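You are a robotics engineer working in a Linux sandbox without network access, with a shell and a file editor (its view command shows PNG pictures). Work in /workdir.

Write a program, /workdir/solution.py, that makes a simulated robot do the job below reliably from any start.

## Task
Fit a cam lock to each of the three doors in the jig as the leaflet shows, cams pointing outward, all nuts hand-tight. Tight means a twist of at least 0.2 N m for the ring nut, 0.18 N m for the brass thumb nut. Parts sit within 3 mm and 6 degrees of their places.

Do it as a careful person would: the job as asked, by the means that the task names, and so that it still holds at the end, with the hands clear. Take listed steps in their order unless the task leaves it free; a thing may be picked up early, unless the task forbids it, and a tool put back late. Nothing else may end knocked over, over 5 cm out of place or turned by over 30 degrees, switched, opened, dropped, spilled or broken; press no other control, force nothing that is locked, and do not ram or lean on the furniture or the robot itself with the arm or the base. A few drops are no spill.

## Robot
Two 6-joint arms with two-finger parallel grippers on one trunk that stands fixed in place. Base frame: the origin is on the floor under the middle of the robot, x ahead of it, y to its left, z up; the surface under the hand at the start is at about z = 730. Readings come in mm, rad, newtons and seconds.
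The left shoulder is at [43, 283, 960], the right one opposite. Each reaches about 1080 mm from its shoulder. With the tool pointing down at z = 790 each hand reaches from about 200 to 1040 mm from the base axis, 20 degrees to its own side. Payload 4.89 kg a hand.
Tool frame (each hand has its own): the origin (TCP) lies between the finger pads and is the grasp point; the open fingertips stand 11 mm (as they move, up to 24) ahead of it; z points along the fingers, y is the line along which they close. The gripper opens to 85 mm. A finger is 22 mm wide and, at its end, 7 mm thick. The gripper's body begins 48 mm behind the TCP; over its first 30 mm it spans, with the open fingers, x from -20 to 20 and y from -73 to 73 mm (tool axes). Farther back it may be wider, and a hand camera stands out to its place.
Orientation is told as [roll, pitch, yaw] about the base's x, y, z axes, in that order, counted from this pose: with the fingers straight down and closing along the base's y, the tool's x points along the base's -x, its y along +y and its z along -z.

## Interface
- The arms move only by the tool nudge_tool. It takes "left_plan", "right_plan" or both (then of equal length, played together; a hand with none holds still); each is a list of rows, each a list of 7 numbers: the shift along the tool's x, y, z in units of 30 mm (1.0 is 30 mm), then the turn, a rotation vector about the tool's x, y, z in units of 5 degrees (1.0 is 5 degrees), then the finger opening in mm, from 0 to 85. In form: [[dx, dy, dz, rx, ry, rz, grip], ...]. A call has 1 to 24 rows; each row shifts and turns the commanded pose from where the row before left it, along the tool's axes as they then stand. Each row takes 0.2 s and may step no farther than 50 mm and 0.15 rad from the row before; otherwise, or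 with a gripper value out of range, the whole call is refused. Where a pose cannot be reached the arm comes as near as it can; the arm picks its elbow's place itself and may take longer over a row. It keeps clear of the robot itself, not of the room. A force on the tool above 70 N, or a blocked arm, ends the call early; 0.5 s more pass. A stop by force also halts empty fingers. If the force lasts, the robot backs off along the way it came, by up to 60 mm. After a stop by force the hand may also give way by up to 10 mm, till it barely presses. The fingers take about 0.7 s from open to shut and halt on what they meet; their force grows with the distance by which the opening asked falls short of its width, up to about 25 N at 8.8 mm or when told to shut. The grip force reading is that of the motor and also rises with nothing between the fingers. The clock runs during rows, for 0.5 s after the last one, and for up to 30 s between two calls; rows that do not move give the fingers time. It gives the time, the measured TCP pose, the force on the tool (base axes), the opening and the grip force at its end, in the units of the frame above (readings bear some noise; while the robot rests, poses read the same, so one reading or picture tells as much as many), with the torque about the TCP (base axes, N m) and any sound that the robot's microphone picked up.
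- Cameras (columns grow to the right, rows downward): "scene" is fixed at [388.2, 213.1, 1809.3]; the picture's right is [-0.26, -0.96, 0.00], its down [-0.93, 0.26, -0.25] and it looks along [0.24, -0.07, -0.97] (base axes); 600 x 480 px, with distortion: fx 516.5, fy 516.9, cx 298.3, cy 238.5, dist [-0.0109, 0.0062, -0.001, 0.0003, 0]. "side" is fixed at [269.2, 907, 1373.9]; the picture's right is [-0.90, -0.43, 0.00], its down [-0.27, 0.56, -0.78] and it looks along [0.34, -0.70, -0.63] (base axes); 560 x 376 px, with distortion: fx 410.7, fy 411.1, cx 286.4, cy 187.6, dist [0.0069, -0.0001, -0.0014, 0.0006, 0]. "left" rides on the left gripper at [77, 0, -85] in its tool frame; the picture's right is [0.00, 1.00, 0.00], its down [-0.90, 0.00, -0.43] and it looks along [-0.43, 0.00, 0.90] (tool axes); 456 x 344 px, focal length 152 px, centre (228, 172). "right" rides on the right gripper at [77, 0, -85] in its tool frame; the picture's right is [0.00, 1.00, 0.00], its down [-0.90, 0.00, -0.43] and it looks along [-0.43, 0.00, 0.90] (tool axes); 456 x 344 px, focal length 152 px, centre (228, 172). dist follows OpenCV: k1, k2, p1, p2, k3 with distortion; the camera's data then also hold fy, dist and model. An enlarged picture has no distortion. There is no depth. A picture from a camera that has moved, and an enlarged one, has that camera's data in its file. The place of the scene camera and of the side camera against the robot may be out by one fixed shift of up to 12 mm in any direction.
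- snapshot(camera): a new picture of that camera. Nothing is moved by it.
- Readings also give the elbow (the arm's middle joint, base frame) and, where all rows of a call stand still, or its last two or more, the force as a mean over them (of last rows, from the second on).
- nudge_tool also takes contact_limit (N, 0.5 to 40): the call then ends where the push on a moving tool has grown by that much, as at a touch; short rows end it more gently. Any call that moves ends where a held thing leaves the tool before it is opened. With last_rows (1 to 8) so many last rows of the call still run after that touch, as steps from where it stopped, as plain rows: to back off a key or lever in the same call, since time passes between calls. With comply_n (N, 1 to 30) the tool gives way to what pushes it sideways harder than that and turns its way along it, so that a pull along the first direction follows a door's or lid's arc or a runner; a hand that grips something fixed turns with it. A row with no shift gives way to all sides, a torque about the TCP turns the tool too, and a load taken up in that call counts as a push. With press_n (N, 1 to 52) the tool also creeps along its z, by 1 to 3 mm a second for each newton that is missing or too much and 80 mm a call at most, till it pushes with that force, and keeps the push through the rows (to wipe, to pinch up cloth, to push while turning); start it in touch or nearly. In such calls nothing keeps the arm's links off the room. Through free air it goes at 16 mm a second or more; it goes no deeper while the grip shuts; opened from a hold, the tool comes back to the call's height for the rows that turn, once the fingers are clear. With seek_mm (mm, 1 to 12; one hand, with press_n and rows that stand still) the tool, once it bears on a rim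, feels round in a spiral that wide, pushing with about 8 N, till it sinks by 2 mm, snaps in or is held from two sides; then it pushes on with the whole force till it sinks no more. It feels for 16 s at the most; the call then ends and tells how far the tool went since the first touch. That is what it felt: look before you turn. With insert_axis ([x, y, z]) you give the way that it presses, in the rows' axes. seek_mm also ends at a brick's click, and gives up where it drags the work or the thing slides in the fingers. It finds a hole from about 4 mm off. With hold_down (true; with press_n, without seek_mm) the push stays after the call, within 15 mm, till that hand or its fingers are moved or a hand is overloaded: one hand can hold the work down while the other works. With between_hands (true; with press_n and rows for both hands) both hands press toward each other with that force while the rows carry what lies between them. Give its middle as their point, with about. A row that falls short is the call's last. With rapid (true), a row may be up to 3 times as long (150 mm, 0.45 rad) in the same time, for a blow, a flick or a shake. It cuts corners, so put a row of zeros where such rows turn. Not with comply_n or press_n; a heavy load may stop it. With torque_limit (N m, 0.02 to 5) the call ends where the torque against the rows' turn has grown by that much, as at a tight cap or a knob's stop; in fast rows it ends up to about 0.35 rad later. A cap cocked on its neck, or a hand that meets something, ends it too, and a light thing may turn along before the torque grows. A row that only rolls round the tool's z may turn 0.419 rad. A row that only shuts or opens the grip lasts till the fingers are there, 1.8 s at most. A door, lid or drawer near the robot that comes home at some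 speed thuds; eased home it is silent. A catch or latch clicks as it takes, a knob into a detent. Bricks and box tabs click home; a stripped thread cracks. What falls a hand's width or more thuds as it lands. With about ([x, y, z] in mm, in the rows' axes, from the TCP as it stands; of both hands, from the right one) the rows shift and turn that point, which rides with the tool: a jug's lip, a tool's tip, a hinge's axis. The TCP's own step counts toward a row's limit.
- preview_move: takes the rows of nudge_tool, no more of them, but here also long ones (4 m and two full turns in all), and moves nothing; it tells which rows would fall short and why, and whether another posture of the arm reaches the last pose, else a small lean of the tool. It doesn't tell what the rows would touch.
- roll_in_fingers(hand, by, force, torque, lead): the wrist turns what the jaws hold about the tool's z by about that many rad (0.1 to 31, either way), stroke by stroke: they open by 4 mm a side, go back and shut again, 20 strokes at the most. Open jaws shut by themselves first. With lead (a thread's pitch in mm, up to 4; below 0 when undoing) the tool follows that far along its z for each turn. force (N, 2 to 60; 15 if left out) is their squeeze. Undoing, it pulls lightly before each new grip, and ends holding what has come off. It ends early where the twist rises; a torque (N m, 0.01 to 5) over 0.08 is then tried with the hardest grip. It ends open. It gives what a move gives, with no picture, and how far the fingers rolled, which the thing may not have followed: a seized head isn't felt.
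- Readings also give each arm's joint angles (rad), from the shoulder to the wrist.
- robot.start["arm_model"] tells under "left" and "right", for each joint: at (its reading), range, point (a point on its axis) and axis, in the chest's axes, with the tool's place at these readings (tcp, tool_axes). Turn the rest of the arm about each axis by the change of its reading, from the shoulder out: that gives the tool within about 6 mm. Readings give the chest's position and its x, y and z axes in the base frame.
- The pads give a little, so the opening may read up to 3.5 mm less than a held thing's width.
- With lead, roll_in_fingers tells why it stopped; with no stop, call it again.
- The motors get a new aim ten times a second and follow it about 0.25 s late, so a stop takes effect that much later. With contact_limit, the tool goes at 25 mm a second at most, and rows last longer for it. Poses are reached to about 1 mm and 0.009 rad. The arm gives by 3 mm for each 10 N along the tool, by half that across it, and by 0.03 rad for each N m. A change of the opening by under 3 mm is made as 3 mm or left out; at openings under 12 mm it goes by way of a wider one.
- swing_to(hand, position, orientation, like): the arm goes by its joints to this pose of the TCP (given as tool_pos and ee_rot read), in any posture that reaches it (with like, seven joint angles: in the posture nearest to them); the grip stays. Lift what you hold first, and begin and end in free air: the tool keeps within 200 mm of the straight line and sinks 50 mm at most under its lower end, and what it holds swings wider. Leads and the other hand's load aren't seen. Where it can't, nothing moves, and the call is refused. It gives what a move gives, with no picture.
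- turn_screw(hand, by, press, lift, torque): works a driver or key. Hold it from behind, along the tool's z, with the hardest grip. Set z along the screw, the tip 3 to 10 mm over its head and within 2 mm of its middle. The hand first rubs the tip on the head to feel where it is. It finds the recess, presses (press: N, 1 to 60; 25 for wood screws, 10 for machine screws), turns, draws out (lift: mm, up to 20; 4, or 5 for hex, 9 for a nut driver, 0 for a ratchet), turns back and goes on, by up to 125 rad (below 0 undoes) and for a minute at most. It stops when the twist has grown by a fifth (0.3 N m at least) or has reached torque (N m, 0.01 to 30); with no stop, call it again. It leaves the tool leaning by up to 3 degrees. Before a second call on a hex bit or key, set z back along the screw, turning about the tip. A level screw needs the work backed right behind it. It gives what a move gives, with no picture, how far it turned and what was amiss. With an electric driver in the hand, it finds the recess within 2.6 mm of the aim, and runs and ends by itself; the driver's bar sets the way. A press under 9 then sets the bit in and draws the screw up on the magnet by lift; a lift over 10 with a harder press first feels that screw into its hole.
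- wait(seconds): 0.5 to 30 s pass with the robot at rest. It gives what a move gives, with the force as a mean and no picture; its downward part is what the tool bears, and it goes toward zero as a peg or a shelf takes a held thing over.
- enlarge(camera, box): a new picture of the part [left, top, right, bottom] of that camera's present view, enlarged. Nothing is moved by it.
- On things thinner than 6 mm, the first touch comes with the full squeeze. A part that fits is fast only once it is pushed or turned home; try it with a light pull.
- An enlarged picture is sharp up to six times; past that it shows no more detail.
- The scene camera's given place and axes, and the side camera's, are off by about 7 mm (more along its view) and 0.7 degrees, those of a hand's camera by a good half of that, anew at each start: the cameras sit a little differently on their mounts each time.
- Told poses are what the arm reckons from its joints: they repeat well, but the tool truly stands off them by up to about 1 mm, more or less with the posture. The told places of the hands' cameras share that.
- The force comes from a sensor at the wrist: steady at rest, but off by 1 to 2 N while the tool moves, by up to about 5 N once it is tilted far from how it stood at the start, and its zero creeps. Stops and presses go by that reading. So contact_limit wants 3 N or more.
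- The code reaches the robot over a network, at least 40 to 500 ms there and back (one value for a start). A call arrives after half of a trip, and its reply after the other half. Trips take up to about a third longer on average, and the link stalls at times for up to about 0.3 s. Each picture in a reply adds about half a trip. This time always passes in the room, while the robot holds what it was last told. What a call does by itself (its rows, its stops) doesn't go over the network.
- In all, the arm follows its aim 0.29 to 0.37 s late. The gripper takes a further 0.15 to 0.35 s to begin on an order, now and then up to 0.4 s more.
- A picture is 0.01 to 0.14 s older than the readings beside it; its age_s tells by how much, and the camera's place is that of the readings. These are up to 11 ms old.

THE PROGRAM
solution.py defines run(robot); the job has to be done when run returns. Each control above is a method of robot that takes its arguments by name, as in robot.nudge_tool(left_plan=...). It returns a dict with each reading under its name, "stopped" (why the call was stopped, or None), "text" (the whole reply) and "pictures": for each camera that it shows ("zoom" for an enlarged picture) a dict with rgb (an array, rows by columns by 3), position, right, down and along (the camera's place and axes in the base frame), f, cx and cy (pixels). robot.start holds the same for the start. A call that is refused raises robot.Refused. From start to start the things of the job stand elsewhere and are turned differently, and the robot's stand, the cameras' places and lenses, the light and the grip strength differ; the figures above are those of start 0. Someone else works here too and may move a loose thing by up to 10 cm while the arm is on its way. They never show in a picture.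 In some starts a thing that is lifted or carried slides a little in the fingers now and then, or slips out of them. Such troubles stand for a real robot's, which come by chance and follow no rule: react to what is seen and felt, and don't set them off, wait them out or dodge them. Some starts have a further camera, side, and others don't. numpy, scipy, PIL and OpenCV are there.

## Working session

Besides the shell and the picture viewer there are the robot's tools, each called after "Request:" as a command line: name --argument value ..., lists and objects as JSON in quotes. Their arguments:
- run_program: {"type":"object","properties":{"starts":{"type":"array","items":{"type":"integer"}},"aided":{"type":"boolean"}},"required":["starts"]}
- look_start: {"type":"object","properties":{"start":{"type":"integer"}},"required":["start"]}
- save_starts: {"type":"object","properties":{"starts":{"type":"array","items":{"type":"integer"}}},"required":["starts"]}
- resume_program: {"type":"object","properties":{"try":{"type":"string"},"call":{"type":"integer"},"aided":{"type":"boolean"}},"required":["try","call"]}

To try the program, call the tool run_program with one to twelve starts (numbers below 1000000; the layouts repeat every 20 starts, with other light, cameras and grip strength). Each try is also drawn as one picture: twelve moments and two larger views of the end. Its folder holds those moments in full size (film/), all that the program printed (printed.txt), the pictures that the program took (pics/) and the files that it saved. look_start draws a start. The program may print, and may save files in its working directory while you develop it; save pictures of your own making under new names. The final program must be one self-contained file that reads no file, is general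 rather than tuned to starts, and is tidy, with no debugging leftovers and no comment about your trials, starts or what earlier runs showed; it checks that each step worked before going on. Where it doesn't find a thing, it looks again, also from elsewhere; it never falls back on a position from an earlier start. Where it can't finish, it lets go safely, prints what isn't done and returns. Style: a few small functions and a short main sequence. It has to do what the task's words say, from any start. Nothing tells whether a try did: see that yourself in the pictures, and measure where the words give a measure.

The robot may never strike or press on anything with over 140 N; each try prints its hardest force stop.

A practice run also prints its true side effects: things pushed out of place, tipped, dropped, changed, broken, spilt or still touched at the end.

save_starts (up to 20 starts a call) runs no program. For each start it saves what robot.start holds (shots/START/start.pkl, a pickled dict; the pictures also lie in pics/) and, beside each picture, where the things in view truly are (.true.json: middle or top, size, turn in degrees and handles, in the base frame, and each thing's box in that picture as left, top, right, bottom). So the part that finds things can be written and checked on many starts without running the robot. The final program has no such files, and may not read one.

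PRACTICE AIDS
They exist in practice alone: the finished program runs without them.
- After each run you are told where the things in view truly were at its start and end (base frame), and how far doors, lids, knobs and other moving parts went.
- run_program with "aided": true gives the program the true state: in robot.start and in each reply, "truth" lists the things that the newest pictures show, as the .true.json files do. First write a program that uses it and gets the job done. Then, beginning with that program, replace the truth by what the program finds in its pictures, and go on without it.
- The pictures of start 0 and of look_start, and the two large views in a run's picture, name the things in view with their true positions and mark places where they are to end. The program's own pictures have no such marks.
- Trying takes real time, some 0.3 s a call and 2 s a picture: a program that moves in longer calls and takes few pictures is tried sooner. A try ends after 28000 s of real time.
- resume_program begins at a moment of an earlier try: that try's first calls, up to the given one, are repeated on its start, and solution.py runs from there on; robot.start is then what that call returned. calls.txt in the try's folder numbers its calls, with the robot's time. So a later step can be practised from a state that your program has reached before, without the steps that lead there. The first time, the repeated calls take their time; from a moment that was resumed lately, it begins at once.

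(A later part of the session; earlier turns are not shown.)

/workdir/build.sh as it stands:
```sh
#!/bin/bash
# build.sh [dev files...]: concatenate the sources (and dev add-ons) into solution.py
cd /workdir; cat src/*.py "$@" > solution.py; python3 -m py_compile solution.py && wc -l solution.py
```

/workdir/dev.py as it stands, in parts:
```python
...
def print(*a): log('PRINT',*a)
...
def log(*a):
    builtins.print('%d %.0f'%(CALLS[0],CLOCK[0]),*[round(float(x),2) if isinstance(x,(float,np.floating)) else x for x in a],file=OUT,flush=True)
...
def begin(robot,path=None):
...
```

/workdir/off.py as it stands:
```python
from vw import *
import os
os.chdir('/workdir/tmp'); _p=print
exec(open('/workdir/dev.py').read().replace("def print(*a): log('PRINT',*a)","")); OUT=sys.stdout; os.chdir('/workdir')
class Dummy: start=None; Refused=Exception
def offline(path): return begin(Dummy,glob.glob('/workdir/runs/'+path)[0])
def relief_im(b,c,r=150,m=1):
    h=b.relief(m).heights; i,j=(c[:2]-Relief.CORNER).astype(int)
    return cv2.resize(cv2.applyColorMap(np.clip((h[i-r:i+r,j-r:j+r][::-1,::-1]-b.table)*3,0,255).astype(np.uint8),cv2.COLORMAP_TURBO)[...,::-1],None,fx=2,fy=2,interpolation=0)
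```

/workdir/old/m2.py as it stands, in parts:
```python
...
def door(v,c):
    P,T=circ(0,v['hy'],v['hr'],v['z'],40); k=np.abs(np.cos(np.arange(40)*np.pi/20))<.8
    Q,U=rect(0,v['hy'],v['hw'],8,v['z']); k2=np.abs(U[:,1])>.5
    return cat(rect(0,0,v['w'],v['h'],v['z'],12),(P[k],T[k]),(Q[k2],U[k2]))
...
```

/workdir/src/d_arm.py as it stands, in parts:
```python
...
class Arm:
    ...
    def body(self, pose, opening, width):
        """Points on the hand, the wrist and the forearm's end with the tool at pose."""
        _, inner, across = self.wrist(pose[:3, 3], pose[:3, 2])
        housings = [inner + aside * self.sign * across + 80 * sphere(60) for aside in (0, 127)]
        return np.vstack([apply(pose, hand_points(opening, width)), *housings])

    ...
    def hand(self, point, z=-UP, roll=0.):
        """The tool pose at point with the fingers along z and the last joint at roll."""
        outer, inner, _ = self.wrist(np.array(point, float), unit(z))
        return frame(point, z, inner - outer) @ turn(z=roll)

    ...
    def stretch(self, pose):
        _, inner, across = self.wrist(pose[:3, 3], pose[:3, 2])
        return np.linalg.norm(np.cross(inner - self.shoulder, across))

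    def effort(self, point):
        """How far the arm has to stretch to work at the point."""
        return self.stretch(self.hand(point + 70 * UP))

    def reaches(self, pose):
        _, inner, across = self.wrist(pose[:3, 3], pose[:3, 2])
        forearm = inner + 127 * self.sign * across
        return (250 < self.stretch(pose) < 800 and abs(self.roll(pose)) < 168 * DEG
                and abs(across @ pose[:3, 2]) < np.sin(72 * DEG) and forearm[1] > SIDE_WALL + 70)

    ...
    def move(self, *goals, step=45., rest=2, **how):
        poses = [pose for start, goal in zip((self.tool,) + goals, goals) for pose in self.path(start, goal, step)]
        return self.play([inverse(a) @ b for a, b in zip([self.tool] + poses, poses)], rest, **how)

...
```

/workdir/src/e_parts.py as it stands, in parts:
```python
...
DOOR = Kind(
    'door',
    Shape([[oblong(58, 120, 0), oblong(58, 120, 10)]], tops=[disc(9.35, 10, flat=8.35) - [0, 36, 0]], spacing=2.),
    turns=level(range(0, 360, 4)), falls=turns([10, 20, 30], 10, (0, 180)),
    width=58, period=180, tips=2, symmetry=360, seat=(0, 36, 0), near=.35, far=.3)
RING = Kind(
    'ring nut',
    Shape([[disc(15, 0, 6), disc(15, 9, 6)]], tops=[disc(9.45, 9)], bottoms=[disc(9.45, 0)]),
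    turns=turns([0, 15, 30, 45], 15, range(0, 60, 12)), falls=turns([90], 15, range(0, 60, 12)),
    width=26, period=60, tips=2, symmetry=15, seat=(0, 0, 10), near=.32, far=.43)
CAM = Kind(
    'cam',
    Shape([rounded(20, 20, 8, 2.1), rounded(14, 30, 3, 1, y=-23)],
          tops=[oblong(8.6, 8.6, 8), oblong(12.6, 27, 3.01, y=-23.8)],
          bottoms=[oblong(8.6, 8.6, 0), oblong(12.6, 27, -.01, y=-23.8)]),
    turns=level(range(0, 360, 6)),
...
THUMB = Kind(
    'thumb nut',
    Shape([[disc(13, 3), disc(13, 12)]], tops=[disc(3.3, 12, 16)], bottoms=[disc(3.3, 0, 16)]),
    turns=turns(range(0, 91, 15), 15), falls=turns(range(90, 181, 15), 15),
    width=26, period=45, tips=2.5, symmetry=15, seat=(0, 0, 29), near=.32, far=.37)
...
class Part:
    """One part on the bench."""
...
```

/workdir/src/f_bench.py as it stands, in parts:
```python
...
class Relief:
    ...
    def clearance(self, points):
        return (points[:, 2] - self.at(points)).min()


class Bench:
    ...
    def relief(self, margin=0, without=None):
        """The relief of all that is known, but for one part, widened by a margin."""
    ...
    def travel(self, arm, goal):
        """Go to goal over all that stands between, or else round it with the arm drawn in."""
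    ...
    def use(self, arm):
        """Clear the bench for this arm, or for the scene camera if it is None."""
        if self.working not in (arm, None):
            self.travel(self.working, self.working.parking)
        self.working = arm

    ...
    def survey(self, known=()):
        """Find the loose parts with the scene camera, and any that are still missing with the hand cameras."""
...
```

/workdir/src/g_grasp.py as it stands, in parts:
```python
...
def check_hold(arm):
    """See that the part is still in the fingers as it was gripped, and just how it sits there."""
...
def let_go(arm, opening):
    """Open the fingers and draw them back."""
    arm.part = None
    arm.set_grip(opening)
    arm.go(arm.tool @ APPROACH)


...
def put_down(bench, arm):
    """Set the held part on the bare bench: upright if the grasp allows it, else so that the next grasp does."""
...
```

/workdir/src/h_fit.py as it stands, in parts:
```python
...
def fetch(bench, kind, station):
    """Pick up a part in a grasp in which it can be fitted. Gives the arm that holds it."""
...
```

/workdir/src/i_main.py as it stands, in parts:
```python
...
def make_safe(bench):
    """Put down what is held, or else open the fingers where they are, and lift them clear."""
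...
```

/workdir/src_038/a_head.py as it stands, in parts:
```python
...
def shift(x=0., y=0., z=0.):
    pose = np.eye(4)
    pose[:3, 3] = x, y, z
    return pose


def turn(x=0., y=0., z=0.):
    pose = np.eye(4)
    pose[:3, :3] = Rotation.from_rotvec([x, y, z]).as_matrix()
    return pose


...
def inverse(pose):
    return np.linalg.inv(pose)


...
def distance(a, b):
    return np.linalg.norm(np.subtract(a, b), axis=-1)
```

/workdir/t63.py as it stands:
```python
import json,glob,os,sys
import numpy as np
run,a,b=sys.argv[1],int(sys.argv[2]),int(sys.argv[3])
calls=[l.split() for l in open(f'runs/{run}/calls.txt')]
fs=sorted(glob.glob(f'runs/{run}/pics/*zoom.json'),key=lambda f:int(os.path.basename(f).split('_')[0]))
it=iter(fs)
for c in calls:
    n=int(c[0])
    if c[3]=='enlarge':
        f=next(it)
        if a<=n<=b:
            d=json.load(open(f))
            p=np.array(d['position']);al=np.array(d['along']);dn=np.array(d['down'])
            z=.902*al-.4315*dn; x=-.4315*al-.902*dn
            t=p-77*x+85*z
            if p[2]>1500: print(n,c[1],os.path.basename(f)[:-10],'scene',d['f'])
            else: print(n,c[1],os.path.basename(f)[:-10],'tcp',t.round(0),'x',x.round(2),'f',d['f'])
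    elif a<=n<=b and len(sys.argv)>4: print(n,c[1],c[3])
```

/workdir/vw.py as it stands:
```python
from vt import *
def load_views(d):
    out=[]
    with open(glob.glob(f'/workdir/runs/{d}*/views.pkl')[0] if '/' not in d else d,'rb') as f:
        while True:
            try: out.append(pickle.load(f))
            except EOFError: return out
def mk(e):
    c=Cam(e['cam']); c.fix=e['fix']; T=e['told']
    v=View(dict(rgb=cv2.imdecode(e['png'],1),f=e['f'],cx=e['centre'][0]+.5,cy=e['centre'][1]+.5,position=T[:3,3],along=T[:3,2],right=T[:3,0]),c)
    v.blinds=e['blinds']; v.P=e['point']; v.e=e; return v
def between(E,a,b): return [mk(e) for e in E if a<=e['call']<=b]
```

```bash
cd /workdir && sed -n '277,287p' runs/038_start232/calls.txt | tr '\n' ';'; python3 t63.py 038_start232 257 290 | cut -c1-90; cat > t82.py <<'E'
import off
from off import *
off.log=lambda *a:None
b=begin(Dummy,glob.glob('runs/031_start*[13579]2/state_*.pkl')[0]); print(b.arms[1].shoulder,b.arms[0].shoulder)
for arm in b.arms:
    for P in ([369,-316,787],[385,-282,758],[385,-282,850],[420,-279,738]): print(arm.side,P,round(arm.stretch(arm.hand(np.array(P,float)))),round(arm.effort(np.array(P,float))))
E
OMP_NUM_THREADS=1 python3 t82.py
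```

```text
277 389.8 s enlarge;278 392.8 s nudge_tool;279 394.7 s nudge_tool;280 399.2 s nudge_tool;281 401.1 s nudge_tool;282 404.7 s nudge_tool;283 406.4 s nudge_tool;284 407.6 s nudge_tool;285 410.9 s nudge_tool;286 410.9 s enlarge;287 412.6 s nudge_tool;257 352.3 293 tcp [ 616. -283.  839.] x [-0.17 -0.99 -0.  ] f 632.1
259 354.0 295 tcp [ 676. -346.  838.] x [-0.27 -0.96  0.  ] f 708.8
261 355.7 297 tcp [ 756. -305.  839.] x [-0.2  -0.98  0.  ] f 632.0
263 361.8 299 tcp [ 428. -354.  845.] x [-0.98  0.19  0.  ] f 690.2
265 363.5 301 tcp [ 387. -277.  846.] x [-1.   -0.02  0.  ] f 790.1
267 365.2 303 tcp [ 425. -200.  846.] x [-0.97 -0.23  0.  ] f 695.3
271 379.8 308 tcp [ 465. -285.  829.] x [-0.63  0.77 -0.  ] f 728.5
273 381.5 310 tcp [ 377. -286.  825.] x [-0.56  0.83  0.  ] f 807.0
275 383.2 312 tcp [ 343. -367.  827.] x [-0.48  0.88  0.01] f 718.5
277 389.8 314 tcp [ 369. -316.  787.] x [-0.53 -0.65 -0.54] f 781.2
286 410.9 325 tcp [573. -23. 859.] x [-0.78  0.63  0.01] f 749.3
288 412.7 327 tcp [573.  66. 857.] x [-0.85  0.53  0.  ] f 837.7
290 414.4 329 tcp [652. 104. 858.] x [-0.9   0.44  0.  ] f 739.7Traceback (most recent call last):
  File "/workdir/t82.py", line 4, in <module>
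    b=begin(Dummy,glob.glob('runs/031_start*[13579]2/state_*.pkl')[0]); print(b.arms[1].shoulder,b.arms[0].shoulder)
                  ~~~~~~~~~~~~~~~~~~~~~~~~~~~~~~~~~~~~~~~~~~~~~~~~^^^
IndexError: list index out of range
```

```bash
cd /workdir && cat > solution.py <<'E'
def run(robot):
    print(robot.start['text'][:900])
E
```

```text
(no output)
```

Request:
resume_program --try "038_start232" --call 281

```text
start 232: the program ran to its end; ended at 401 s after 0 calls; force stops 0; side effects: lock barrel2 is still touched; picture: runs/042_start232/film.png
truly, at the start (base frame, mm): door jig middle [617.0, 60.0, 742.0], turned -90.0 degrees; lock barrel middle [746.0, -83.0, 738.0], turned -56.0 degrees; red pigeonhole door middle [625.0, 398.0, 752.0], turned -95.0 degrees; lock cam middle [646.0, -168.0, 749.0], turned -90.0 degrees; lock barrel middle [711.0, -192.0, 760.0], turned 71.0 degrees; yellow pigeonhole door middle [618.0, 310.0, 752.0], turned -95.0 degrees; lock cam middle [646.0, -230.0, 749.0], turned -90.0 degrees; lock barrel middle [610.0, -367.0, 739.0], turned -172.0 degrees; blue pigeonhole door middle [633.0, 485.0, 752.0], turned -95.0 degrees; lock cam middle [646.0, -292.0, 749.0], turned -90.0 degrees; ring nut middle [503.0, -96.0, 734.0], turned 170.0 degrees; brass thumb nut middle [522.0, -168.0, 744.0], turned -90.0 degrees; ring nut middle [577.0, -230.0, 742.0], turned -90.0 degrees; brass thumb nut middle [522.0, -230.0, 744.0], turned -90.0 degrees; ring nut middle [678.0, -339.0, 739.0], turned -35.0 degrees; brass thumb nut middle [532.0, -315.0, 744.0], turned -146.0 degrees
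truly, at the end (base frame, mm): door jig middle [617.0, 60.0, 742.0], turned -90.0 degrees; lock barrel middle [746.0, -83.0, 738.0], turned -56.0 degrees; red pigeonhole door middle [625.0, 398.0, 752.0], turned -95.0 degrees; lock cam middle [646.0, -168.0, 749.0], turned -90.0 degrees; lock barrel middle [581.0, 160.0, 768.0], turned 90.0 degrees; yellow pigeonhole door middle [618.0, 310.0, 752.0], turned -95.0 degrees; lock cam middle [646.0, -230.0, 749.0], turned -90.0 degrees; lock barrel middle [438.0, -316.0, 802.0], turned 47.0 degrees; blue pigeonhole door middle [633.0, 485.0, 752.0], turned -95.0 degrees; lock cam middle [646.0, -292.0, 749.0], turned -90.0 degrees; ring nut middle [503.0, -96.0, 734.0], turned 170.0 degrees; brass thumb nut middle [522.0, -168.0, 744.0], turned -90.0 degrees; ring nut middle [577.0, -230.0, 742.0], turned -90.0 degrees; brass thumb nut middle [522.0, -230.0, 744.0], turned -90.0 degrees; ring nut middle [678.0, -339.0, 739.0], turned -35.0 degrees; brass thumb nut middle [532.0, -315.0, 744.0], turned -146.0 degrees
clock: 401.1
left_tool_pos: [430.2, -327.6, 815.3]
left_ee_rot: [0.805, -0.023, -0.75]
left_wrist_force: [-0.1, 1.1, 0.7]
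left_mean force: [0.2, 0.72, 1.05]
left_ft_torque: [-0.25, 0.11, -0.1]
left_gripper_width: 16.0
left_grasp_force: 43.7
left_joint angles: [1.145, 1.342, 0.0, 0.326, 1.306, 2.306, 0.545]
left_elbow: [225.0, 39.9, 1057.1]
right_tool_pos: [309.4, -389.7, 1199.2]
right_ee_rot: [0.0, 0.002, -0.442]
right_wrist_force: [0.9, -0.6, -1.1]
right_mean force: [0.93, -0.44, -1.37]
right_ft_torque: [0.09, 0.13, -0.02]
right_gripper_width: 29.9
right_grasp_force: 0.1
right_joint angles: [-0.442, -0.639, 0.0, 1.843, 1.204, 1.571, 0.0]
right_elbow: [-166.1, -305.9, 1301.0]
left joints allow a turn about the tool's z of: [3.491, -2.443]
chest position: [-0.0, -0.2, 959.9]
chest axes: [[1.0, 0.0, 0.0], [0.0, 1.0, 0.0], [0.0, 0.0, 1.0]]
```

```bash
cd /workdir && ls runs/041_start230/*.pkl | tr '\n' ' '; cat > x11.py <<'E'
def run(robot):
    try:
        b=begin(robot,'/workdir/runs/041_start230/state_363.pkl'); rng=np.random.default_rng(1); b.survey()
        for kind,st in [(RING,0),(RING,1),(THUMB,1),(CAM,2),(THUMB,2)]:
            log('===== leave',kind.name,st)
            arm=fetch(b,kind,st); door=b.fitted[st][DOOR].pose
            for _ in range(500):
                at=door@shift(rng.uniform(-12,12),rng.uniform(5,40),12)@turn(z=rng.uniform(0,6.3)); goal=at@inverse(arm.held)
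                if arm.reaches(goal) and arm.reaches(shift(z=60)@goal) and b.relief(2).clearance(arm.body(goal,kind.width+12,kind.width))>0 and b.relief().clearance(Part(kind,at).points)>0: break
            else: log('no place'); put_down(b,arm); continue
            b.travel(arm,shift(z=20)@goal); arm.move(goal,step=3,contact_limit=4); let_go(arm,kind.width+12)
            for attempt in range(3):
                try:
                    b.survey(); b.awkward=[p.middle for p in b.loose if p.kind is kind and distance(p.middle,at[:3,3])>40]*5
                    arm=fetch(b,kind,st); log('picked at',arm.part.middle,'left at',at[:3,3]); b.travel(arm,shift(z=40)@arm.tool); check_hold(arm)
                    print('fetched at attempt',attempt+1); put_down(b,arm); break
                except Failed as t: print(t); make_safe(b)
        b.use(None)
    except Exception: log(traceback.format_exc())
E
./build.sh dev.py x11.py
```

```text
runs/041_start230/state_104.pkl runs/041_start230/state_136.pkl runs/041_start230/state_198.pkl runs/041_start230/state_262.pkl runs/041_start230/state_296.pkl runs/041_start230/state_328.pkl runs/041_start230/state_363.pkl runs/041_start230/views.pkl 1764 solution.py
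```

Request:
resume_program --try "041_start230" --call 363 --aided true

```text
start 230: the program ran to its end; ended at 1060 s after 378 calls; force stops 0; side effects: none; picture: runs/043_start230/film.png
truly, at the start (base frame, mm): door jig middle [717.0, 60.0, 742.0], turned -90.0 degrees; lock barrel middle [754.0, -102.0, 751.0], turned -105.0 degrees; red pigeonhole door middle [738.0, 394.0, 752.0], turned -86.0 degrees; lock cam middle [746.0, -168.0, 749.0], turned -90.0 degrees; lock barrel middle [812.0, -199.0, 760.0], turned 82.0 degrees; yellow pigeonhole door middle [744.0, 306.0, 752.0], turned -86.0 degrees; lock cam middle [746.0, -230.0, 749.0], turned -90.0 degrees; lock barrel middle [834.0, -93.0, 739.0], turned 172.0 degrees; blue pigeonhole door middle [731.0, 482.0, 752.0], turned -86.0 degrees; lock cam middle [746.0, -292.0, 749.0], turned -90.0 degrees; ring nut middle [687.0, -149.0, 742.0], turned 35.0 degrees; brass thumb nut middle [603.0, -179.0, 744.0], turned 126.0 degrees; ring nut middle [687.0, -222.0, 742.0], turned -178.0 degrees; brass thumb nut middle [638.0, -238.0, 744.0], turned -49.0 degrees; ring nut middle [799.0, -335.0, 741.0], turned -7.0 degrees; brass thumb nut middle [650.0, -335.0, 741.0], turned 122.0 degrees
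truly, at the end (base frame, mm): door jig middle [717.0, 60.0, 742.0], turned -90.0 degrees; lock barrel middle [681.0, 60.0, 768.0], turned 90.0 degrees; red pigeonhole door middle [717.0, 160.0, 756.0], turned -90.0 degrees; lock cam middle [746.0, -168.0, 749.0], turned -90.0 degrees; lock barrel middle [681.0, 160.0, 768.0], turned 91.0 degrees; yellow pigeonhole door middle [717.0, 60.0, 756.0], turned -90.0 degrees; lock cam middle [746.0, -230.0, 749.0], turned -90.0 degrees; lock barrel middle [680.0, -40.0, 768.0], turned 90.0 degrees; blue pigeonhole door middle [716.0, -41.0, 756.0], turned -90.0 degrees; lock cam middle [586.0, -53.0, 734.0], turned 20.0 degrees; ring nut middle [687.0, -149.0, 742.0], turned 35.0 degrees; brass thumb nut middle [748.0, 72.0, 766.0], turned -133.0 degrees; ring nut middle [580.0, 61.0, 734.0], turned 0.0 degrees; brass thumb nut middle [725.0, -41.0, 766.0], turned 0.0 degrees; ring nut middle [799.0, -335.0, 740.0], turned -7.0 degrees; brass thumb nut middle [540.0, -260.0, 736.0], turned 33.0 degrees
```

```bash
cd /workdir; grep -v "  > " runs/043_start230/out.txt | cut -c1-200 | tail -120
```

```text
371 586 survey 9 missing [] bad []
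371 586 ===== leave ring nut 0
377 600 locate ring nut [ 687.5 -221.8  743. ] t0.9 y1.8 | true d[-0.5 -0.2 -1. ] y-178.0 t0 [0.64]
377 600 locate thumb nut [ 638.2 -237.8  749.8] t15.9 y-3.4 | true d[-0.2 -0.2 -5.8] y-49.0 t0 [0.57]
377 600 locate cam [ 746.6 -229.6  748.8] t3.4 y-89.9 | true d[-0.6 -0.4  0.2] y-90.0 t0 [0.48]
377 600 plan right open 38 lean 0 slant 1 roll -26 tip [0. 0. 2.]
383 613 picked [ 687.3 -222.   764.7] F[ 0.3  0.8 -0.3] T[-0.11  0.05  0.  ] w26.1/31
428 659 locate ring nut [732.1 148.4 765.1] t0.9 y3.1 | true d[-0.1  0.6 -0.1] y-117.0 t0 [0.72]
429 659 survey 9 missing [] bad []
435 666 locate ring nut [732.2 148.4 765. ] t0.8 y3.2 | true d[-0.2  0.6  0. ] y-117.0 t0 [0.8]
435 666 plan left open 38 lean 0 slant 1 roll 15 tip [0. 0. 2.]
439 674 picked [731.5 148.  786.5] F[1.4 0.  0.7] T[0.03 0.18 0.04] w26.1/31
439 674 picked at [732.23 148.39 764.91] left at [732.7  149.15 761.83]
441 676 hold [-0.   -0.16 -0.  ] [ 0.    0.33 -0.  ] [0.71, 0.71] w 26.1
441 676 PRINT fetched at attempt 1
445 686 put down ring nut [580.  140.2 734.6] t0.3 y-0.0 | true d[-0.  -0.2 -0.6] y-120.0 t0
445 686 ===== leave ring nut 1
451 692 locate ring nut [580.1 140.  734.7] t1.1 y0.0 | true d[-0.1  0.  -0.7] y-120.0 t0 [0.78]
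451 692 plan left open 38 lean 0 slant 1 roll 15 tip [0. 0. 2.]
456 702 picked [579.6 139.7 757. ] F[0.5 0.7 0.5] T[-0.12  0.06  0.01] w26.1/30
500 746 locate ring nut [735.7  51.9 764.9] t0.6 y48.0 | true d[0.3 0.1 0.1] y-12.0 t0 [0.78]
501 746 survey 9 missing [] bad []
507 753 locate ring nut [735.6  51.9 765.3] t0.5 y47.9 | true d[ 0.4  0.1 -0.3] y-12.0 t0 [0.8]
507 753 plan left open 38 lean 0 slant 0 roll 23 tip [0. 0. 2.]
513 764 picked [735.4  51.8 786.5] F[ 0.6 -0.2  0.4] T[0.02 0.11 0.02] w26.1/31
513 764 picked at [735.6   51.88 765.24] left at [735.81  52.08 761.87]
515 766 hold [-0.1  -0.28 -0.07] [ 0.    0.04 -0.  ] [0.7, 0.71] w 26.1
515 766 PRINT fetched at attempt 1
519 776 put down ring nut [579.8  60.2 734.6] t0.2 y59.9 | true d[ 0.2  0.8 -0.6] y0.0 t0
519 776 ===== leave thumb nut 1
525 782 locate thumb nut [ 602.8 -179.2  744.9] t0.3 y-0.5 | true d[ 0.2  0.2 -0.9] y126.0 t0 [0.71]
525 782 plan left open 38 lean 0 slant 0 roll 7 tip [0.  0.  2.5]
529 791 picked [ 603.2 -179.9  765.9] F[0.4 0.1 0.4] T[-0.02  0.1   0.02] w26.1/31
565 806 survey 9 missing [] bad ['thumb nut [768.2 640.5 751.1] t91.1 y60.2 | true d[ -20.2 -568.5   14.9] y-133.0 t0']
571 831 locate thumb nut [ 638.4 -237.9  744.3] t0.3 y0.6 | true d[-0.4 -0.1 -0.3] y-49.0 t0 [0.66]
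571 831 plan right open 38 lean 0 slant 0 roll 4 tip [0.  0.  2.5]
576 840 picked [ 638.4 -238.   764.6] F[-0.6  0.8  0. ] T[-0.12 -0.07 -0.01] w26.4/31
576 840 picked at [ 638.4  -237.94  744.26] left at [747.94  71.23 761.71]
578 842 hold [-0.06 -0.22  0.04] [-0.   -0.02  0.  ] [0.61, 0.62] w 26.4
578 842 PRINT fetched at attempt 1
582 852 put down thumb nut [ 540.1 -239.8  736.1] t0.2 y-0.2 | true d[-0.1 -0.2 -0.1] y-50.0 t0
582 852 ===== leave cam 2
588 858 locate cam [ 746.7 -291.8  748.7] t2.3 y-90.5 | true d[-0.7 -0.2  0.3] y-90.0 t0 [0.56]
588 858 plan right open 32 lean 0 slant 2 roll 1 tip [0.  0.  0.5]
593 868 picked [ 760.2 -291.3  769.9] F[-0.3  1.   0. ] T[-0.13 -0.04  0.  ] w20.1/31
638 918 locate cam [753.2 -50.  764.8] t1.4 y19.8 | true d[-0.2  0.   0.2] y20.0 t2 [0.54]
639 918 survey 9 missing [] bad ['thumb nut [768.2 640.6 751.1] t91.1 y60.1 | true d[ -20.2 -568.6   14.9] y-133.0 t0']
645 924 locate cam [753.1 -49.9 764.7] t1.0 y19.7 | true d[-0.1 -0.1  0.3] y20.0 t2 [0.52]
645 924 plan right open 32 lean 0 slant 1 roll 90 tip [0.  0.  2.5]
651 936 picked [748.4 -35.9 787.1] F[-0.2  1.3 -0.4] T[-0.17 -0.02  0.  ] w20.1/31
651 936 picked at [753.06 -50.01 764.97] left at [748.15 -36.62 761.93]
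653 938 hold [-0.09  0.09 -0.14] [-0.   -0.61 -0.  ] [0.49, 0.5] w 20.1
653 938 PRINT fetched at attempt 1
657 948 put down cam [586. -53. 734.] t0.1 y20.2 | true d[ 0.  0. -0.] y20.0 t0
657 948 ===== leave thumb nut 2
663 955 locate thumb nut [ 540.3 -239.7  736.1] t1.0 y3.6 | true d[-0.3 -0.3 -0.1] y-50.0 t0 [0.63]
663 955 plan right open 38 lean 0 slant 1 roll 2 tip [0.  0.  2.5]
670 967 picked [ 540.4 -239.7  756.5] F[-0.2  0.6 -0.1] T[-0.14 -0.05 -0.01] w26.1/31
706 982 survey 9 missing [] bad ['thumb nut [768.2 640.6 751.1] t91.1 y60.1 | true d[ -20.2 -568.6   14.9] y-133.0 t0', 'thumb nut [734.6 574.6 751.3] t79.3 y33.3 | true d[  13.4 -502.6   14.7] y-133.
712 1006 locate thumb nut [ 650.2 -335.3  741.3] t48.7 y-0.0 | true d[-0.2  0.3 -0.3] y122.0 t48 [0.58]
712 1006 plan right None
712 1006 plan right open 38 lean 48 slant 1 roll -96 tip [-0.  -2.2 10.7]
716 1014 picked [ 649.8 -340.2  766.3] F[ 0.1  0.6 -0.3] T[-0.07  0.01  0.  ] w24.4/31
720 1025 put down thumb nut [ 538.9 -260.7  736.1] t11.9 y-80.3 | true d[ 1.1 -0.3 -0.1] y32.0 t0
726 1032 locate thumb nut [ 540.8 -260.6  736.1] t0.4 y-0.9 | true d[-0.8 -0.4 -0.1] y32.0 t0 [0.66]
726 1032 plan right open 38 lean 0 slant 0 roll 4 tip [0.  0.  2.5]
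734 1045 picked [ 540.8 -260.7  756.6] F[-0.3  1.  -0.2] T[-0.15 -0.05  0.  ] w25.7/32
734 1045 picked at [ 540.81 -260.62  736.11] left at [725.27 -39.73 761.96]
736 1047 hold [-0.01 -0.16  0.06] [-0.   -0.07 -0.  ] [0.59, 0.6] w 25.7
736 1047 PRINT fetched at attempt 1
740 1056 put down thumb nut [ 540.8 -260.2  736.1] t0.4 y-0.1 | true d[-0.8  0.2 -0.1] y33.0 t0
```

```bash
cd /workdir; cat x11.py; wc -l src/*.py; cat build.sh
```

```text
def run(robot):
    try:
        b=begin(robot,'/workdir/runs/041_start230/state_363.pkl'); rng=np.random.default_rng(1); b.survey()
        for kind,st in [(RING,0),(RING,1),(THUMB,1),(CAM,2),(THUMB,2)]:
            log('===== leave',kind.name,st)
            arm=fetch(b,kind,st); door=b.fitted[st][DOOR].pose
            for _ in range(500):
                at=door@shift(rng.uniform(-12,12),rng.uniform(5,40),12)@turn(z=rng.uniform(0,6.3)); goal=at@inverse(arm.held)
                if arm.reaches(goal) and arm.reaches(shift(z=60)@goal) and b.relief(2).clearance(arm.body(goal,kind.width+12,kind.width))>0 and b.relief().clearance(Part(kind,at).points)>0: break
            else: log('no place'); put_down(b,arm); continue
            b.travel(arm,shift(z=20)@goal); arm.move(goal,step=3,contact_limit=4); let_go(arm,kind.width+12)
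            for attempt in range(3):
                try:
                    b.survey(); b.awkward=[p.middle for p in b.loose if p.kind is kind and distance(p.middle,at[:3,3])>40]*5
                    arm=fetch(b,kind,st); log('picked at',arm.part.middle,'left at',at[:3,3]); b.travel(arm,shift(z=40)@arm.tool); check_hold(arm)
                    print('fetched at attempt',attempt+1); put_down(b,arm); break
                except Failed as t: print(t); make_safe(b)
        b.use(None)
    except Exception: log(traceback.format_exc())
   91 src/a_head.py
   39 src/b_cam.py
  287 src/c_vision.py
  164 src/d_arm.py
  164 src/e_parts.py
  361 src/f_bench.py
  203 src/g_grasp.py
  130 src/h_fit.py
   97 src/h_nuts.py
  116 src/i_main.py
 1652 total
#!/bin/bash
# build.sh [dev files...]: concatenate the sources (and dev add-ons) into solution.py
cd /workdir; cat src/*.py "$@" > solution.py; python3 -m py_compile solution.py && wc -l solution.py
```

```bash
cd /workdir; cat src/a_head.py src/b_cam.py src/c_vision.py
```

```text
"""Fit a cam lock to each of the three doors in the jig, in the order of the leaflet.

The steps are: lock barrels into the jig, each door onto the station of its colour, ring nuts, cams, thumb nuts.
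Things are found by laying the edges of their shapes on those in the pictures: first from afar with the scene
camera, then closely with a hand camera. The main sequence is at the end of the file.

Lengths are in mm and poses are 4 x 4 matrices in the base frame.
"""
import collections
import contextlib
import copy
import functools
import itertools
from dataclasses import dataclass

import cv2
import numpy as np
from scipy import ndimage
from scipy.spatial import ConvexHull
from scipy.spatial.transform import Rotation

DEG = np.pi / 180
UP = np.array([0., 0., 1.])


class Failed(Exception):
    """A step did not work."""


# ---------------------------------------------------------------- geometry

def shift(x=0., y=0., z=0.):
    pose = np.eye(4)
    pose[:3, 3] = x, y, z
    return pose


def turn(x=0., y=0., z=0.):
    pose = np.eye(4)
    pose[:3, :3] = Rotation.from_rotvec([x, y, z]).as_matrix()
    return pose


def frame(origin, z, x):
    """The pose at origin with this z axis and its x axis as near to x as it can be."""
    z = unit(z)
    y = unit(np.cross(z, x))
    pose = np.eye(4)
    pose[:3] = np.c_[np.cross(y, z), y, z, origin]
    return pose


def mean_pose(poses):
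    mean = np.mean(poses, 0)
    return frame(mean[:3, 3], mean[:3, 2], mean[:3, 0])


def unit(v):
    return v / np.maximum(np.linalg.norm(v, axis=-1, keepdims=True), 1e-9)


def apply(pose, points):
    return np.asarray(points, float) @ pose[:3, :3].T + pose[:3, 3]


def inverse(pose):
    return np.linalg.inv(pose)


def rotation_vector(pose):
    return Rotation.from_matrix(pose[:3, :3]).as_rotvec()


def tilt(pose):
    return np.arccos(np.clip(pose[2, 2], -1, 1))


def yaw(pose):
    return np.arctan2(pose[1, 0], pose[0, 0])


def wrap(angle, period=2 * np.pi):
    return (angle + period / 2) % period - period / 2


def heading(angle):
    return np.array([np.cos(angle), np.sin(angle), 0.])


def distance(a, b):
    return np.linalg.norm(np.subtract(a, b), axis=-1)


# ---------------------------------------------------------------- cameras

def blur(image, sigma):
    return cv2.GaussianBlur(image.astype(np.float32), (0, 0), sigma)


def picture_pose(picture):
    return frame(picture['position'], np.array(picture['along']), np.array(picture['right']))


class Camera:
    """A fixed camera, or the one on an arm's hand. fix corrects its told pose."""

    def __init__(self, robot, name, arm=None):
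        self.robot, self.name, self.arm, self.fix = robot, name, arm, np.eye(4)
        picture = robot.start['pictures'][name]
        self.f, self.centre = picture['f'], np.array([picture['cx'], picture['cy']])
        self.size = np.array(picture['rgb'].shape[1::-1])
        self.mounts = []
        self.told(picture)

    @property
    def carrier(self):
        return self.arm.tool if self.arm else np.eye(4)

    def told(self, picture):
        """The told pose of a picture, steadied by the arm's own reading."""
        self.mounts.append(inverse(self.carrier) @ picture_pose(picture))
        return self.carrier @ mean_pose([self.mounts[-1], mean_pose(self.mounts)])

    def look(self, point, radius):
        """An enlarged view of what lies within radius of the point."""
        seen = apply(inverse(self.carrier @ mean_pose(self.mounts) @ self.fix), point)
        half = self.size / self.size[1] * np.clip(radius * self.f / seen[2], self.size[1] / 12, self.size[1] / 2 - 1)
        middle = np.clip(seen[:2] / seen[2] * self.f + self.centre, half, self.size - half)
        box = [int(round(x)) for x in (*(middle - half), *(middle + half))]
        return View(self.robot.enlarge(camera=self.name, box=box)['pictures']['zoom'], self)


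class View:
    """A picture, its edges and the camera that took it."""

    OPPONENT = np.array([[.33, .34, .33], [1., -1., 0.], [-.5, -.5, 1.]], np.float32)

    def __init__(self, picture, camera):
        self.camera, self.told, self.rgb = camera, camera.told(picture), picture['rgb']
        self.f, self.centre = picture['f'], np.array([picture['cx'], picture['cy']]) - .5
        self.blinds = [ConvexHull(pad).equations for pad in camera.arm.pads()] if camera.arm else []
        down, right = np.gradient(blur(self.rgb @ self.OPPONENT.T, 1.1), axis=(0, 1))
        self.edges = ((right + 1j * down) ** 2).sum(2).astype(np.complex64)     # edge directions, doubled
        self.floor = max(4 * np.median(np.sqrt(np.abs(self.edges))), 1.)

    @property
    def pose(self):
        return self.told @ self.camera.fix

    def pixels(self, seen):
        return seen[..., :2] / seen[..., 2:] * self.f + self.centre

    def project(self, points):
        return self.pixels(apply(inverse(self.pose), points))

    def ray(self, pixels):
        flat = (np.asarray(pixels) - self.centre) / self.f
        return unit(np.concatenate([flat, np.ones_like(flat[..., :1])], -1) @ self.pose[:3, :3].T)

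    def on_plane(self, pixels, z):
        eye, ray = self.pose[:3, 3], self.ray(pixels)
        return eye + ray * (z - eye[2]) / ray[..., 2:]

    def scale(self, point):
        """mm per pixel at the point."""
        return apply(inverse(self.pose), point)[2] / self.f

    def inside(self, pixels, margin=3):
        return ((pixels > margin) & (pixels < np.array(self.rgb.shape[1::-1]) - margin)).all(-1)

    def outline(self, shape, seen, shown):
        """Pixels and edge normals (complex) of the shown points of a shape at the pose seen by the camera."""
        points = apply(seen, shape.points[shown])
        pixels = self.pixels(points)
        along = (self.pixels(points + shape.tangents[shown] @ seen[:3, :3].T * .1) - pixels) @ [1, 1j]
        length = np.abs(along) + 1e-9
        return pixels, 1j * along / length, shape.lengths[shown] * length * points[:, 2] / self.f * 10

    def match(self, shape, seen, reach, others=()):
        """For each visible point of the shape, the picture's edge that suits it best within reach."""
        pose = self.pose @ seen
        shown = np.flatnonzero(shape.visible(inverse(seen)[:3, 3]))
        for planes in (*self.blinds, *others):
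            shown = shown[~hidden(apply(pose, shape.points[shown]), self.pose[:3, 3], planes)]
        pixels, normals, lengths = self.outline(shape, seen, shown)
        keep = self.inside(pixels)
        shown, pixels, normals, lengths = shown[keep], pixels[keep], normals[keep], lengths[keep]
        scale = apply(seen, shape.points[shown])[:, 2] / self.f
        reach = max(reach * self.f / apply(seen, shape.middle)[2], 1.5)
        offsets = np.linspace(-reach - 1, reach + 1, 2 * int(reach + 2) + 1)
        line = (pixels @ [1, 1j])[:, None] + normals[:, None] * offsets
        edges = ndimage.map_coordinates(self.edges, [line.imag, line.real], order=1, mode='nearest')
        agree = (edges * normals[:, None].conj() ** 2).real
        size = np.sqrt(np.maximum(agree, 0))
        before, at, after = size[:, :-2], size[:, 1:-1], size[:, 2:]
        merit = at / (at + self.floor) * (agree / (np.abs(edges) + 1e-6))[:, 1:-1] ** 4 * (at >= before) * (at >= after)
        bend = np.maximum(4 * at - 2 * before - 2 * after, 1e-6)
        peak = offsets[1:-1] + np.diff(offsets)[0] * (after - before) / bend
        near = np.exp(-(peak / reach) ** 2)
        best = np.arange(len(shown)), (merit * near * (at + 1e-6) ** .15).argmax(1)
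        normals = np.c_[normals.real, normals.imag]
        return Match(shape.points[shown], pixels + normals * peak[best][:, None] * (merit[best] > 0)[:, None],
                     normals * scale[:, None], lengths, merit[best], (merit * near)[best])

    def erase(self, points):
        """Blank out the edges of a thing that is known."""
        mask = np.zeros(self.edges.shape, np.uint8)
        cv2.fillConvexPoly(mask, cv2.convexHull(np.rint(self.project(points)).astype(np.int32)), 1)
        self.edges[ndimage.binary_dilation(mask, iterations=3)] = 0

    def sharp_edges(self, least=0.):
        size = np.sqrt(np.abs(self.edges))
        sharp = np.maximum(size - .7 * blur(size, 2.5) - least * self.floor, 0)
        return sharp / (sharp + self.floor / 2), np.angle(self.edges)

    def responses(self, scale, cell):
        """Maps of how well the picture shows a sharp edge in each of 12 directions, a cell to the pixel."""
        strength, angle = self.sharp_edges()
        maps = []
        for k in range(12):
            answer = blur(strength * np.exp(4 * (np.cos(angle - k * np.pi / 6) - 1)), .7 * cell / scale)
            answer = cv2.resize(answer, None, fx=scale / cell, fy=scale / cell, interpolation=cv2.INTER_AREA)
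            maps.append(answer - .7 * blur(answer, 3))
        return np.array(maps)

    def crowding(self, point):
        """A map of where edges of many directions crowd together, as on a small part near the point."""
        (strength, angle), scale = self.sharp_edges(.25), self.scale(point)
        every, *one_way = (blur(strength * share, 7 / scale) for share in (1, np.cos(angle), np.sin(angle)))
        return (every - np.hypot(*one_way)) / scale

    def spots(self, point):
        """The places at the point's height where a small part may lie."""
        crowd = self.crowding(point)
        peaks = np.argwhere((crowd == ndimage.maximum_filter(crowd, int(16 / self.scale(point)))) & (crowd > .17))
        return self.on_plane(peaks[:, ::-1], point[2])

    def colours(self):
        """Hue in degrees, saturation and brightness of each pixel."""
        return cv2.split(cv2.cvtColor(blur(self.rgb, .7) / 255, cv2.COLOR_RGB2HSV))

    def colours_at(self, point, radius):
        rows, columns = np.indices(self.rgb.shape[:2])
        near = distance(np.dstack([columns, rows]), self.project(point)) < radius / self.scale(point)
        return [channel[near] for channel in self.colours]

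    def blobs(self, hue, within, saturation, z):
        """Area and middle of each patch of a colour, taken to lie at the height z."""
        hues, saturations, _ = self.colours
        mask = (np.abs(wrap(hues - hue, 360)) < within) & (saturations > saturation)
        _, _, stats, middles = cv2.connectedComponentsWithStats(ndimage.binary_opening(mask).astype(np.uint8))
        points = self.on_plane(middles[1:], z)
        return [(area * self.scale(point) ** 2, point) for area, point in zip(stats[1:, 4], points)]


@dataclass
class Match:
    """Points of a shape, each with the edge in a picture that suits it and how well it does."""
    points: np.ndarray
    pixels: np.ndarray
    normals: np.ndarray
    lengths: np.ndarray
    merit: np.ndarray
    support: np.ndarray


# ---------------------------------------------------------------- shapes and their poses in pictures

CLOSE = (1, .7, .5, .4)         # how far from a shape's edges those of a picture are sought, round by round
NEAR = (2, 1.5, *CLOSE)


def hidden(points, eye, planes):
    """Which points a convex solid, given by its planes, hides from the eye."""
    height = points @ planes[:, :3].T + planes[:, 3] + .05
    rate = (eye - points) @ planes[:, :3].T
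    cross = -height / np.where(np.abs(rate) < 1e-9, 1e-9, rate)
    enter = np.where(rate < -1e-9, cross, 0).max(1, initial=0)
    return enter < np.where(rate >= -1e-9, cross, 1).min(1, initial=1)


def sphere(count):
    """Points spread evenly over the unit sphere."""
    z = (2 * np.arange(count) + 1) / count - 1
    angle = np.arange(count) * np.pi * (3 - 5 ** .5)
    return np.c_[np.sqrt(1 - z * z) * np.cos(angle), np.sqrt(1 - z * z) * np.sin(angle), z]


def disc(radius, z, sides=32, flat=np.inf):
    """The corners of a level polygon, cut off at x = -flat and flat."""
    angle = (np.arange(sides) + .5) * 2 * np.pi / sides
    return np.c_[np.clip(radius * np.cos(angle), -flat, flat), radius * np.sin(angle), np.full(sides, z)]


def oblong(width, length, z, x=0., y=0.):
    return np.array([[x + a * width / 2, y + b * length / 2, z] for a, b in ((-1, -1), (1, -1), (1, 1), (-1, 1))])


def rounded(width, length, height, radius, y=0.):
    """The corners of a block with rounded edges."""
    ball = np.vstack([disc(radius * np.cos(a) + .001, radius * np.sin(a), 12) for a in np.linspace(-90, 90, 7) * DEG])
    return [corner + ball for z in (radius, height - radius)
            for corner in oblong(width - 2 * radius, length - 2 * radius, z, y=y)]


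class Shape:
    """Points on the edges of a thing made of convex solids, with closed lines on its top or bottom faces."""

    EYES = sphere(400)

    def __init__(self, solids, tops=(), bottoms=(), spacing=1.):
        edges, self.solids, self.corners, self.cache = [], [], [np.vstack(solid) for solid in solids], {}
        for corners in self.corners:
            hull = ConvexHull(corners)
            self.solids.append(np.unique(hull.equations.round(6), axis=0))
            for face, k in itertools.product(range(len(hull.simplices)), range(3)):
                normals = hull.equations[[face, hull.neighbors[face, k]], :3]
                if face < hull.neighbors[face, k] and normals[0] @ normals[1] < .9999:
                    edges.append((*corners[np.delete(hull.simplices[face], k)], *normals, normals[0] @ normals[1] < .8))
        for lines, normal in ((tops, UP), (bottoms, -UP)):
            edges += [(a, b, normal, normal, True) for line in lines for a, b in zip(line, np.roll(line, 1, 0))]
        rows = []
        for a, b, left, right, crease in edges:
            count = int(np.ceil(distance(a, b) / spacing))
            rows += [(a + (b - a) * (k + .5) / count, unit(b - a), distance(a, b) / count, left, right, crease)
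                     for k in range(count)]
        self.points, self.tangents, self.lengths, self.left, self.right, self.crease = map(np.array, zip(*rows))
        self.middle = (self.points.min(0) + self.points.max(0)) / 2
        self.radius = distance(self.points, self.middle).max()

    def visible(self, eye):
        left, right = (((eye - self.points) * normals).sum(1) > 0 for normals in (self.left, self.right))
        shown = np.where(self.crease, left | right, left ^ right)
        for planes in self.solids:
            shown[shown] = ~hidden(self.points[shown], eye, planes)
        return shown

    def roughly_visible(self, eye):
        k = (self.EYES @ (eye - self.middle)).argmax()
        if k not in self.cache:
            self.cache[k] = np.flatnonzero(self.visible(self.middle + self.EYES[k] * 1000))
        return self.cache[k]

    def planes(self, pose):
        return [planes @ inverse(pose) for planes in self.solids]


def search(shape, views, turns, centre, extent, cell=1., count=6):
    """The best few poses of a shape among these turns, with its middle within extent of centre."""
    places = np.array(list(itertools.product(*[np.arange(-e, e + .01, cell) for e in extent]))) + centre
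    poses = [shift(*centre) @ rotation @ shift(*-shape.middle) for rotation in turns]
    total = np.zeros((len(turns), len(places)), np.float32)
    for view in views:
        scale = view.scale(centre)
        offsets = np.rint((view.project(places) - view.project(centre)) * scale / cell).astype(int)
        low, span = offsets.min(0), np.ptp(offsets, axis=0) + 1
        pad = int(np.abs(offsets).max()) + 2
        maps = np.pad(view.responses(scale, cell), ((0, 0), (pad, pad), (pad, pad)))
        windows = np.lib.stride_tricks.sliding_window_view(maps, span[::-1], axis=(1, 2))
        camera = inverse(view.pose)
        for row, pose in zip(total, poses):
            seen = camera @ pose
            pixels, normals, lengths = view.outline(shape, seen, shape.roughly_visible(-seen[:3, 3] @ seen[:3, :3]))
            keep = view.inside(pixels)
            x, y = (np.rint((pixels[keep] + .5) * scale / cell - .5).astype(int) + pad + low).T
            direction = np.rint(np.angle(normals[keep]) * 12 / np.pi).astype(int) % 12
            _, same, counts = np.unique(np.ravel_multi_index((direction, y, x), maps.shape), False, True, True)
            weights = np.minimum(lengths[keep], cell / counts[same])        # edges that coincide count once
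            answer = np.tensordot(weights.astype(np.float32), windows[direction, y, x], 1)
            row += answer[tuple((offsets - low).T[::-1])] / np.sqrt(weights.sum() + lengths[~keep].sum())
    found = []
    for k in np.argsort(-total.max(1)):
        pose = shift(*places[total[k].argmax()] - centre) @ poses[k]
        if all(pose[:3, 2] @ other[:3, 2] < .97 or distance(pose[:3, 3], other[:3, 3]) > 3 * cell for other in found):
            found.append(pose)
        if len(found) == count:
            break
    return found


def align(shape, views, seen, spread, reaches, others=()):
    """The numbers x, expected within spread of zero, at which the poses seen(x) lay the shape on the views' edges."""
    x, spread = np.zeros(len(spread)), np.array(spread, float)
    for reach in reaches:
        matches = [view.match(shape, pose, reach, others) for view, pose in zip(views, seen(x))]
        weight = np.concatenate([match.lengths * match.merit for match in matches]) / .6 ** 2

        def misfit(x):
            return np.concatenate([((view.pixels(apply(pose, match.points)) - match.pixels) * match.normals).sum(1)
                                   for view, pose, match in zip(views, seen(x), matches)])
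        errors = misfit(x)
        slopes = np.array([(misfit(x + step) - errors) / 1e-4 for step in np.eye(len(x)) * 1e-4]).T
        change = np.zeros(len(x))
        for _ in range(4):
            trust = weight / (1 + ((errors + slopes @ change) / (reach / 3)) ** 2)
            change = -np.linalg.solve(slopes.T * trust @ slopes + np.diag(spread ** -2),
                                      slopes.T * trust @ errors + x / spread ** 2)
        x += change
    return x


def refine(shape, views, pose, spread=(4, 4, 4, .2, .2, .3), reaches=NEAR, others=(), axes=None):
    """The pose near this one that suits the views best. spread: likely shifts and turns, in axes or else its own."""
    axes = pose if axes is None else axes
    pivot = frame(apply(pose, shape.middle), axes[:3, 2], axes[:3, 0])
    cameras, rest = [inverse(view.pose) for view in views], inverse(pivot) @ pose

    def moved(x):
        return pivot @ shift(*x[:3]) @ turn(*x[3:]) @ rest
    return moved(align(shape, views, lambda x: cameras @ moved(x), spread, reaches, others))


def support(shape, views, pose, others=(), reach=.4):
    """The share of the shape's visible edges that the views bear out."""
    matches = [view.match(shape, inverse(view.pose) @ pose, reach, others) for view in views]
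    return sum(match.lengths @ match.support for match in matches) / (sum(match.lengths.sum() for match in matches) + 5)
```

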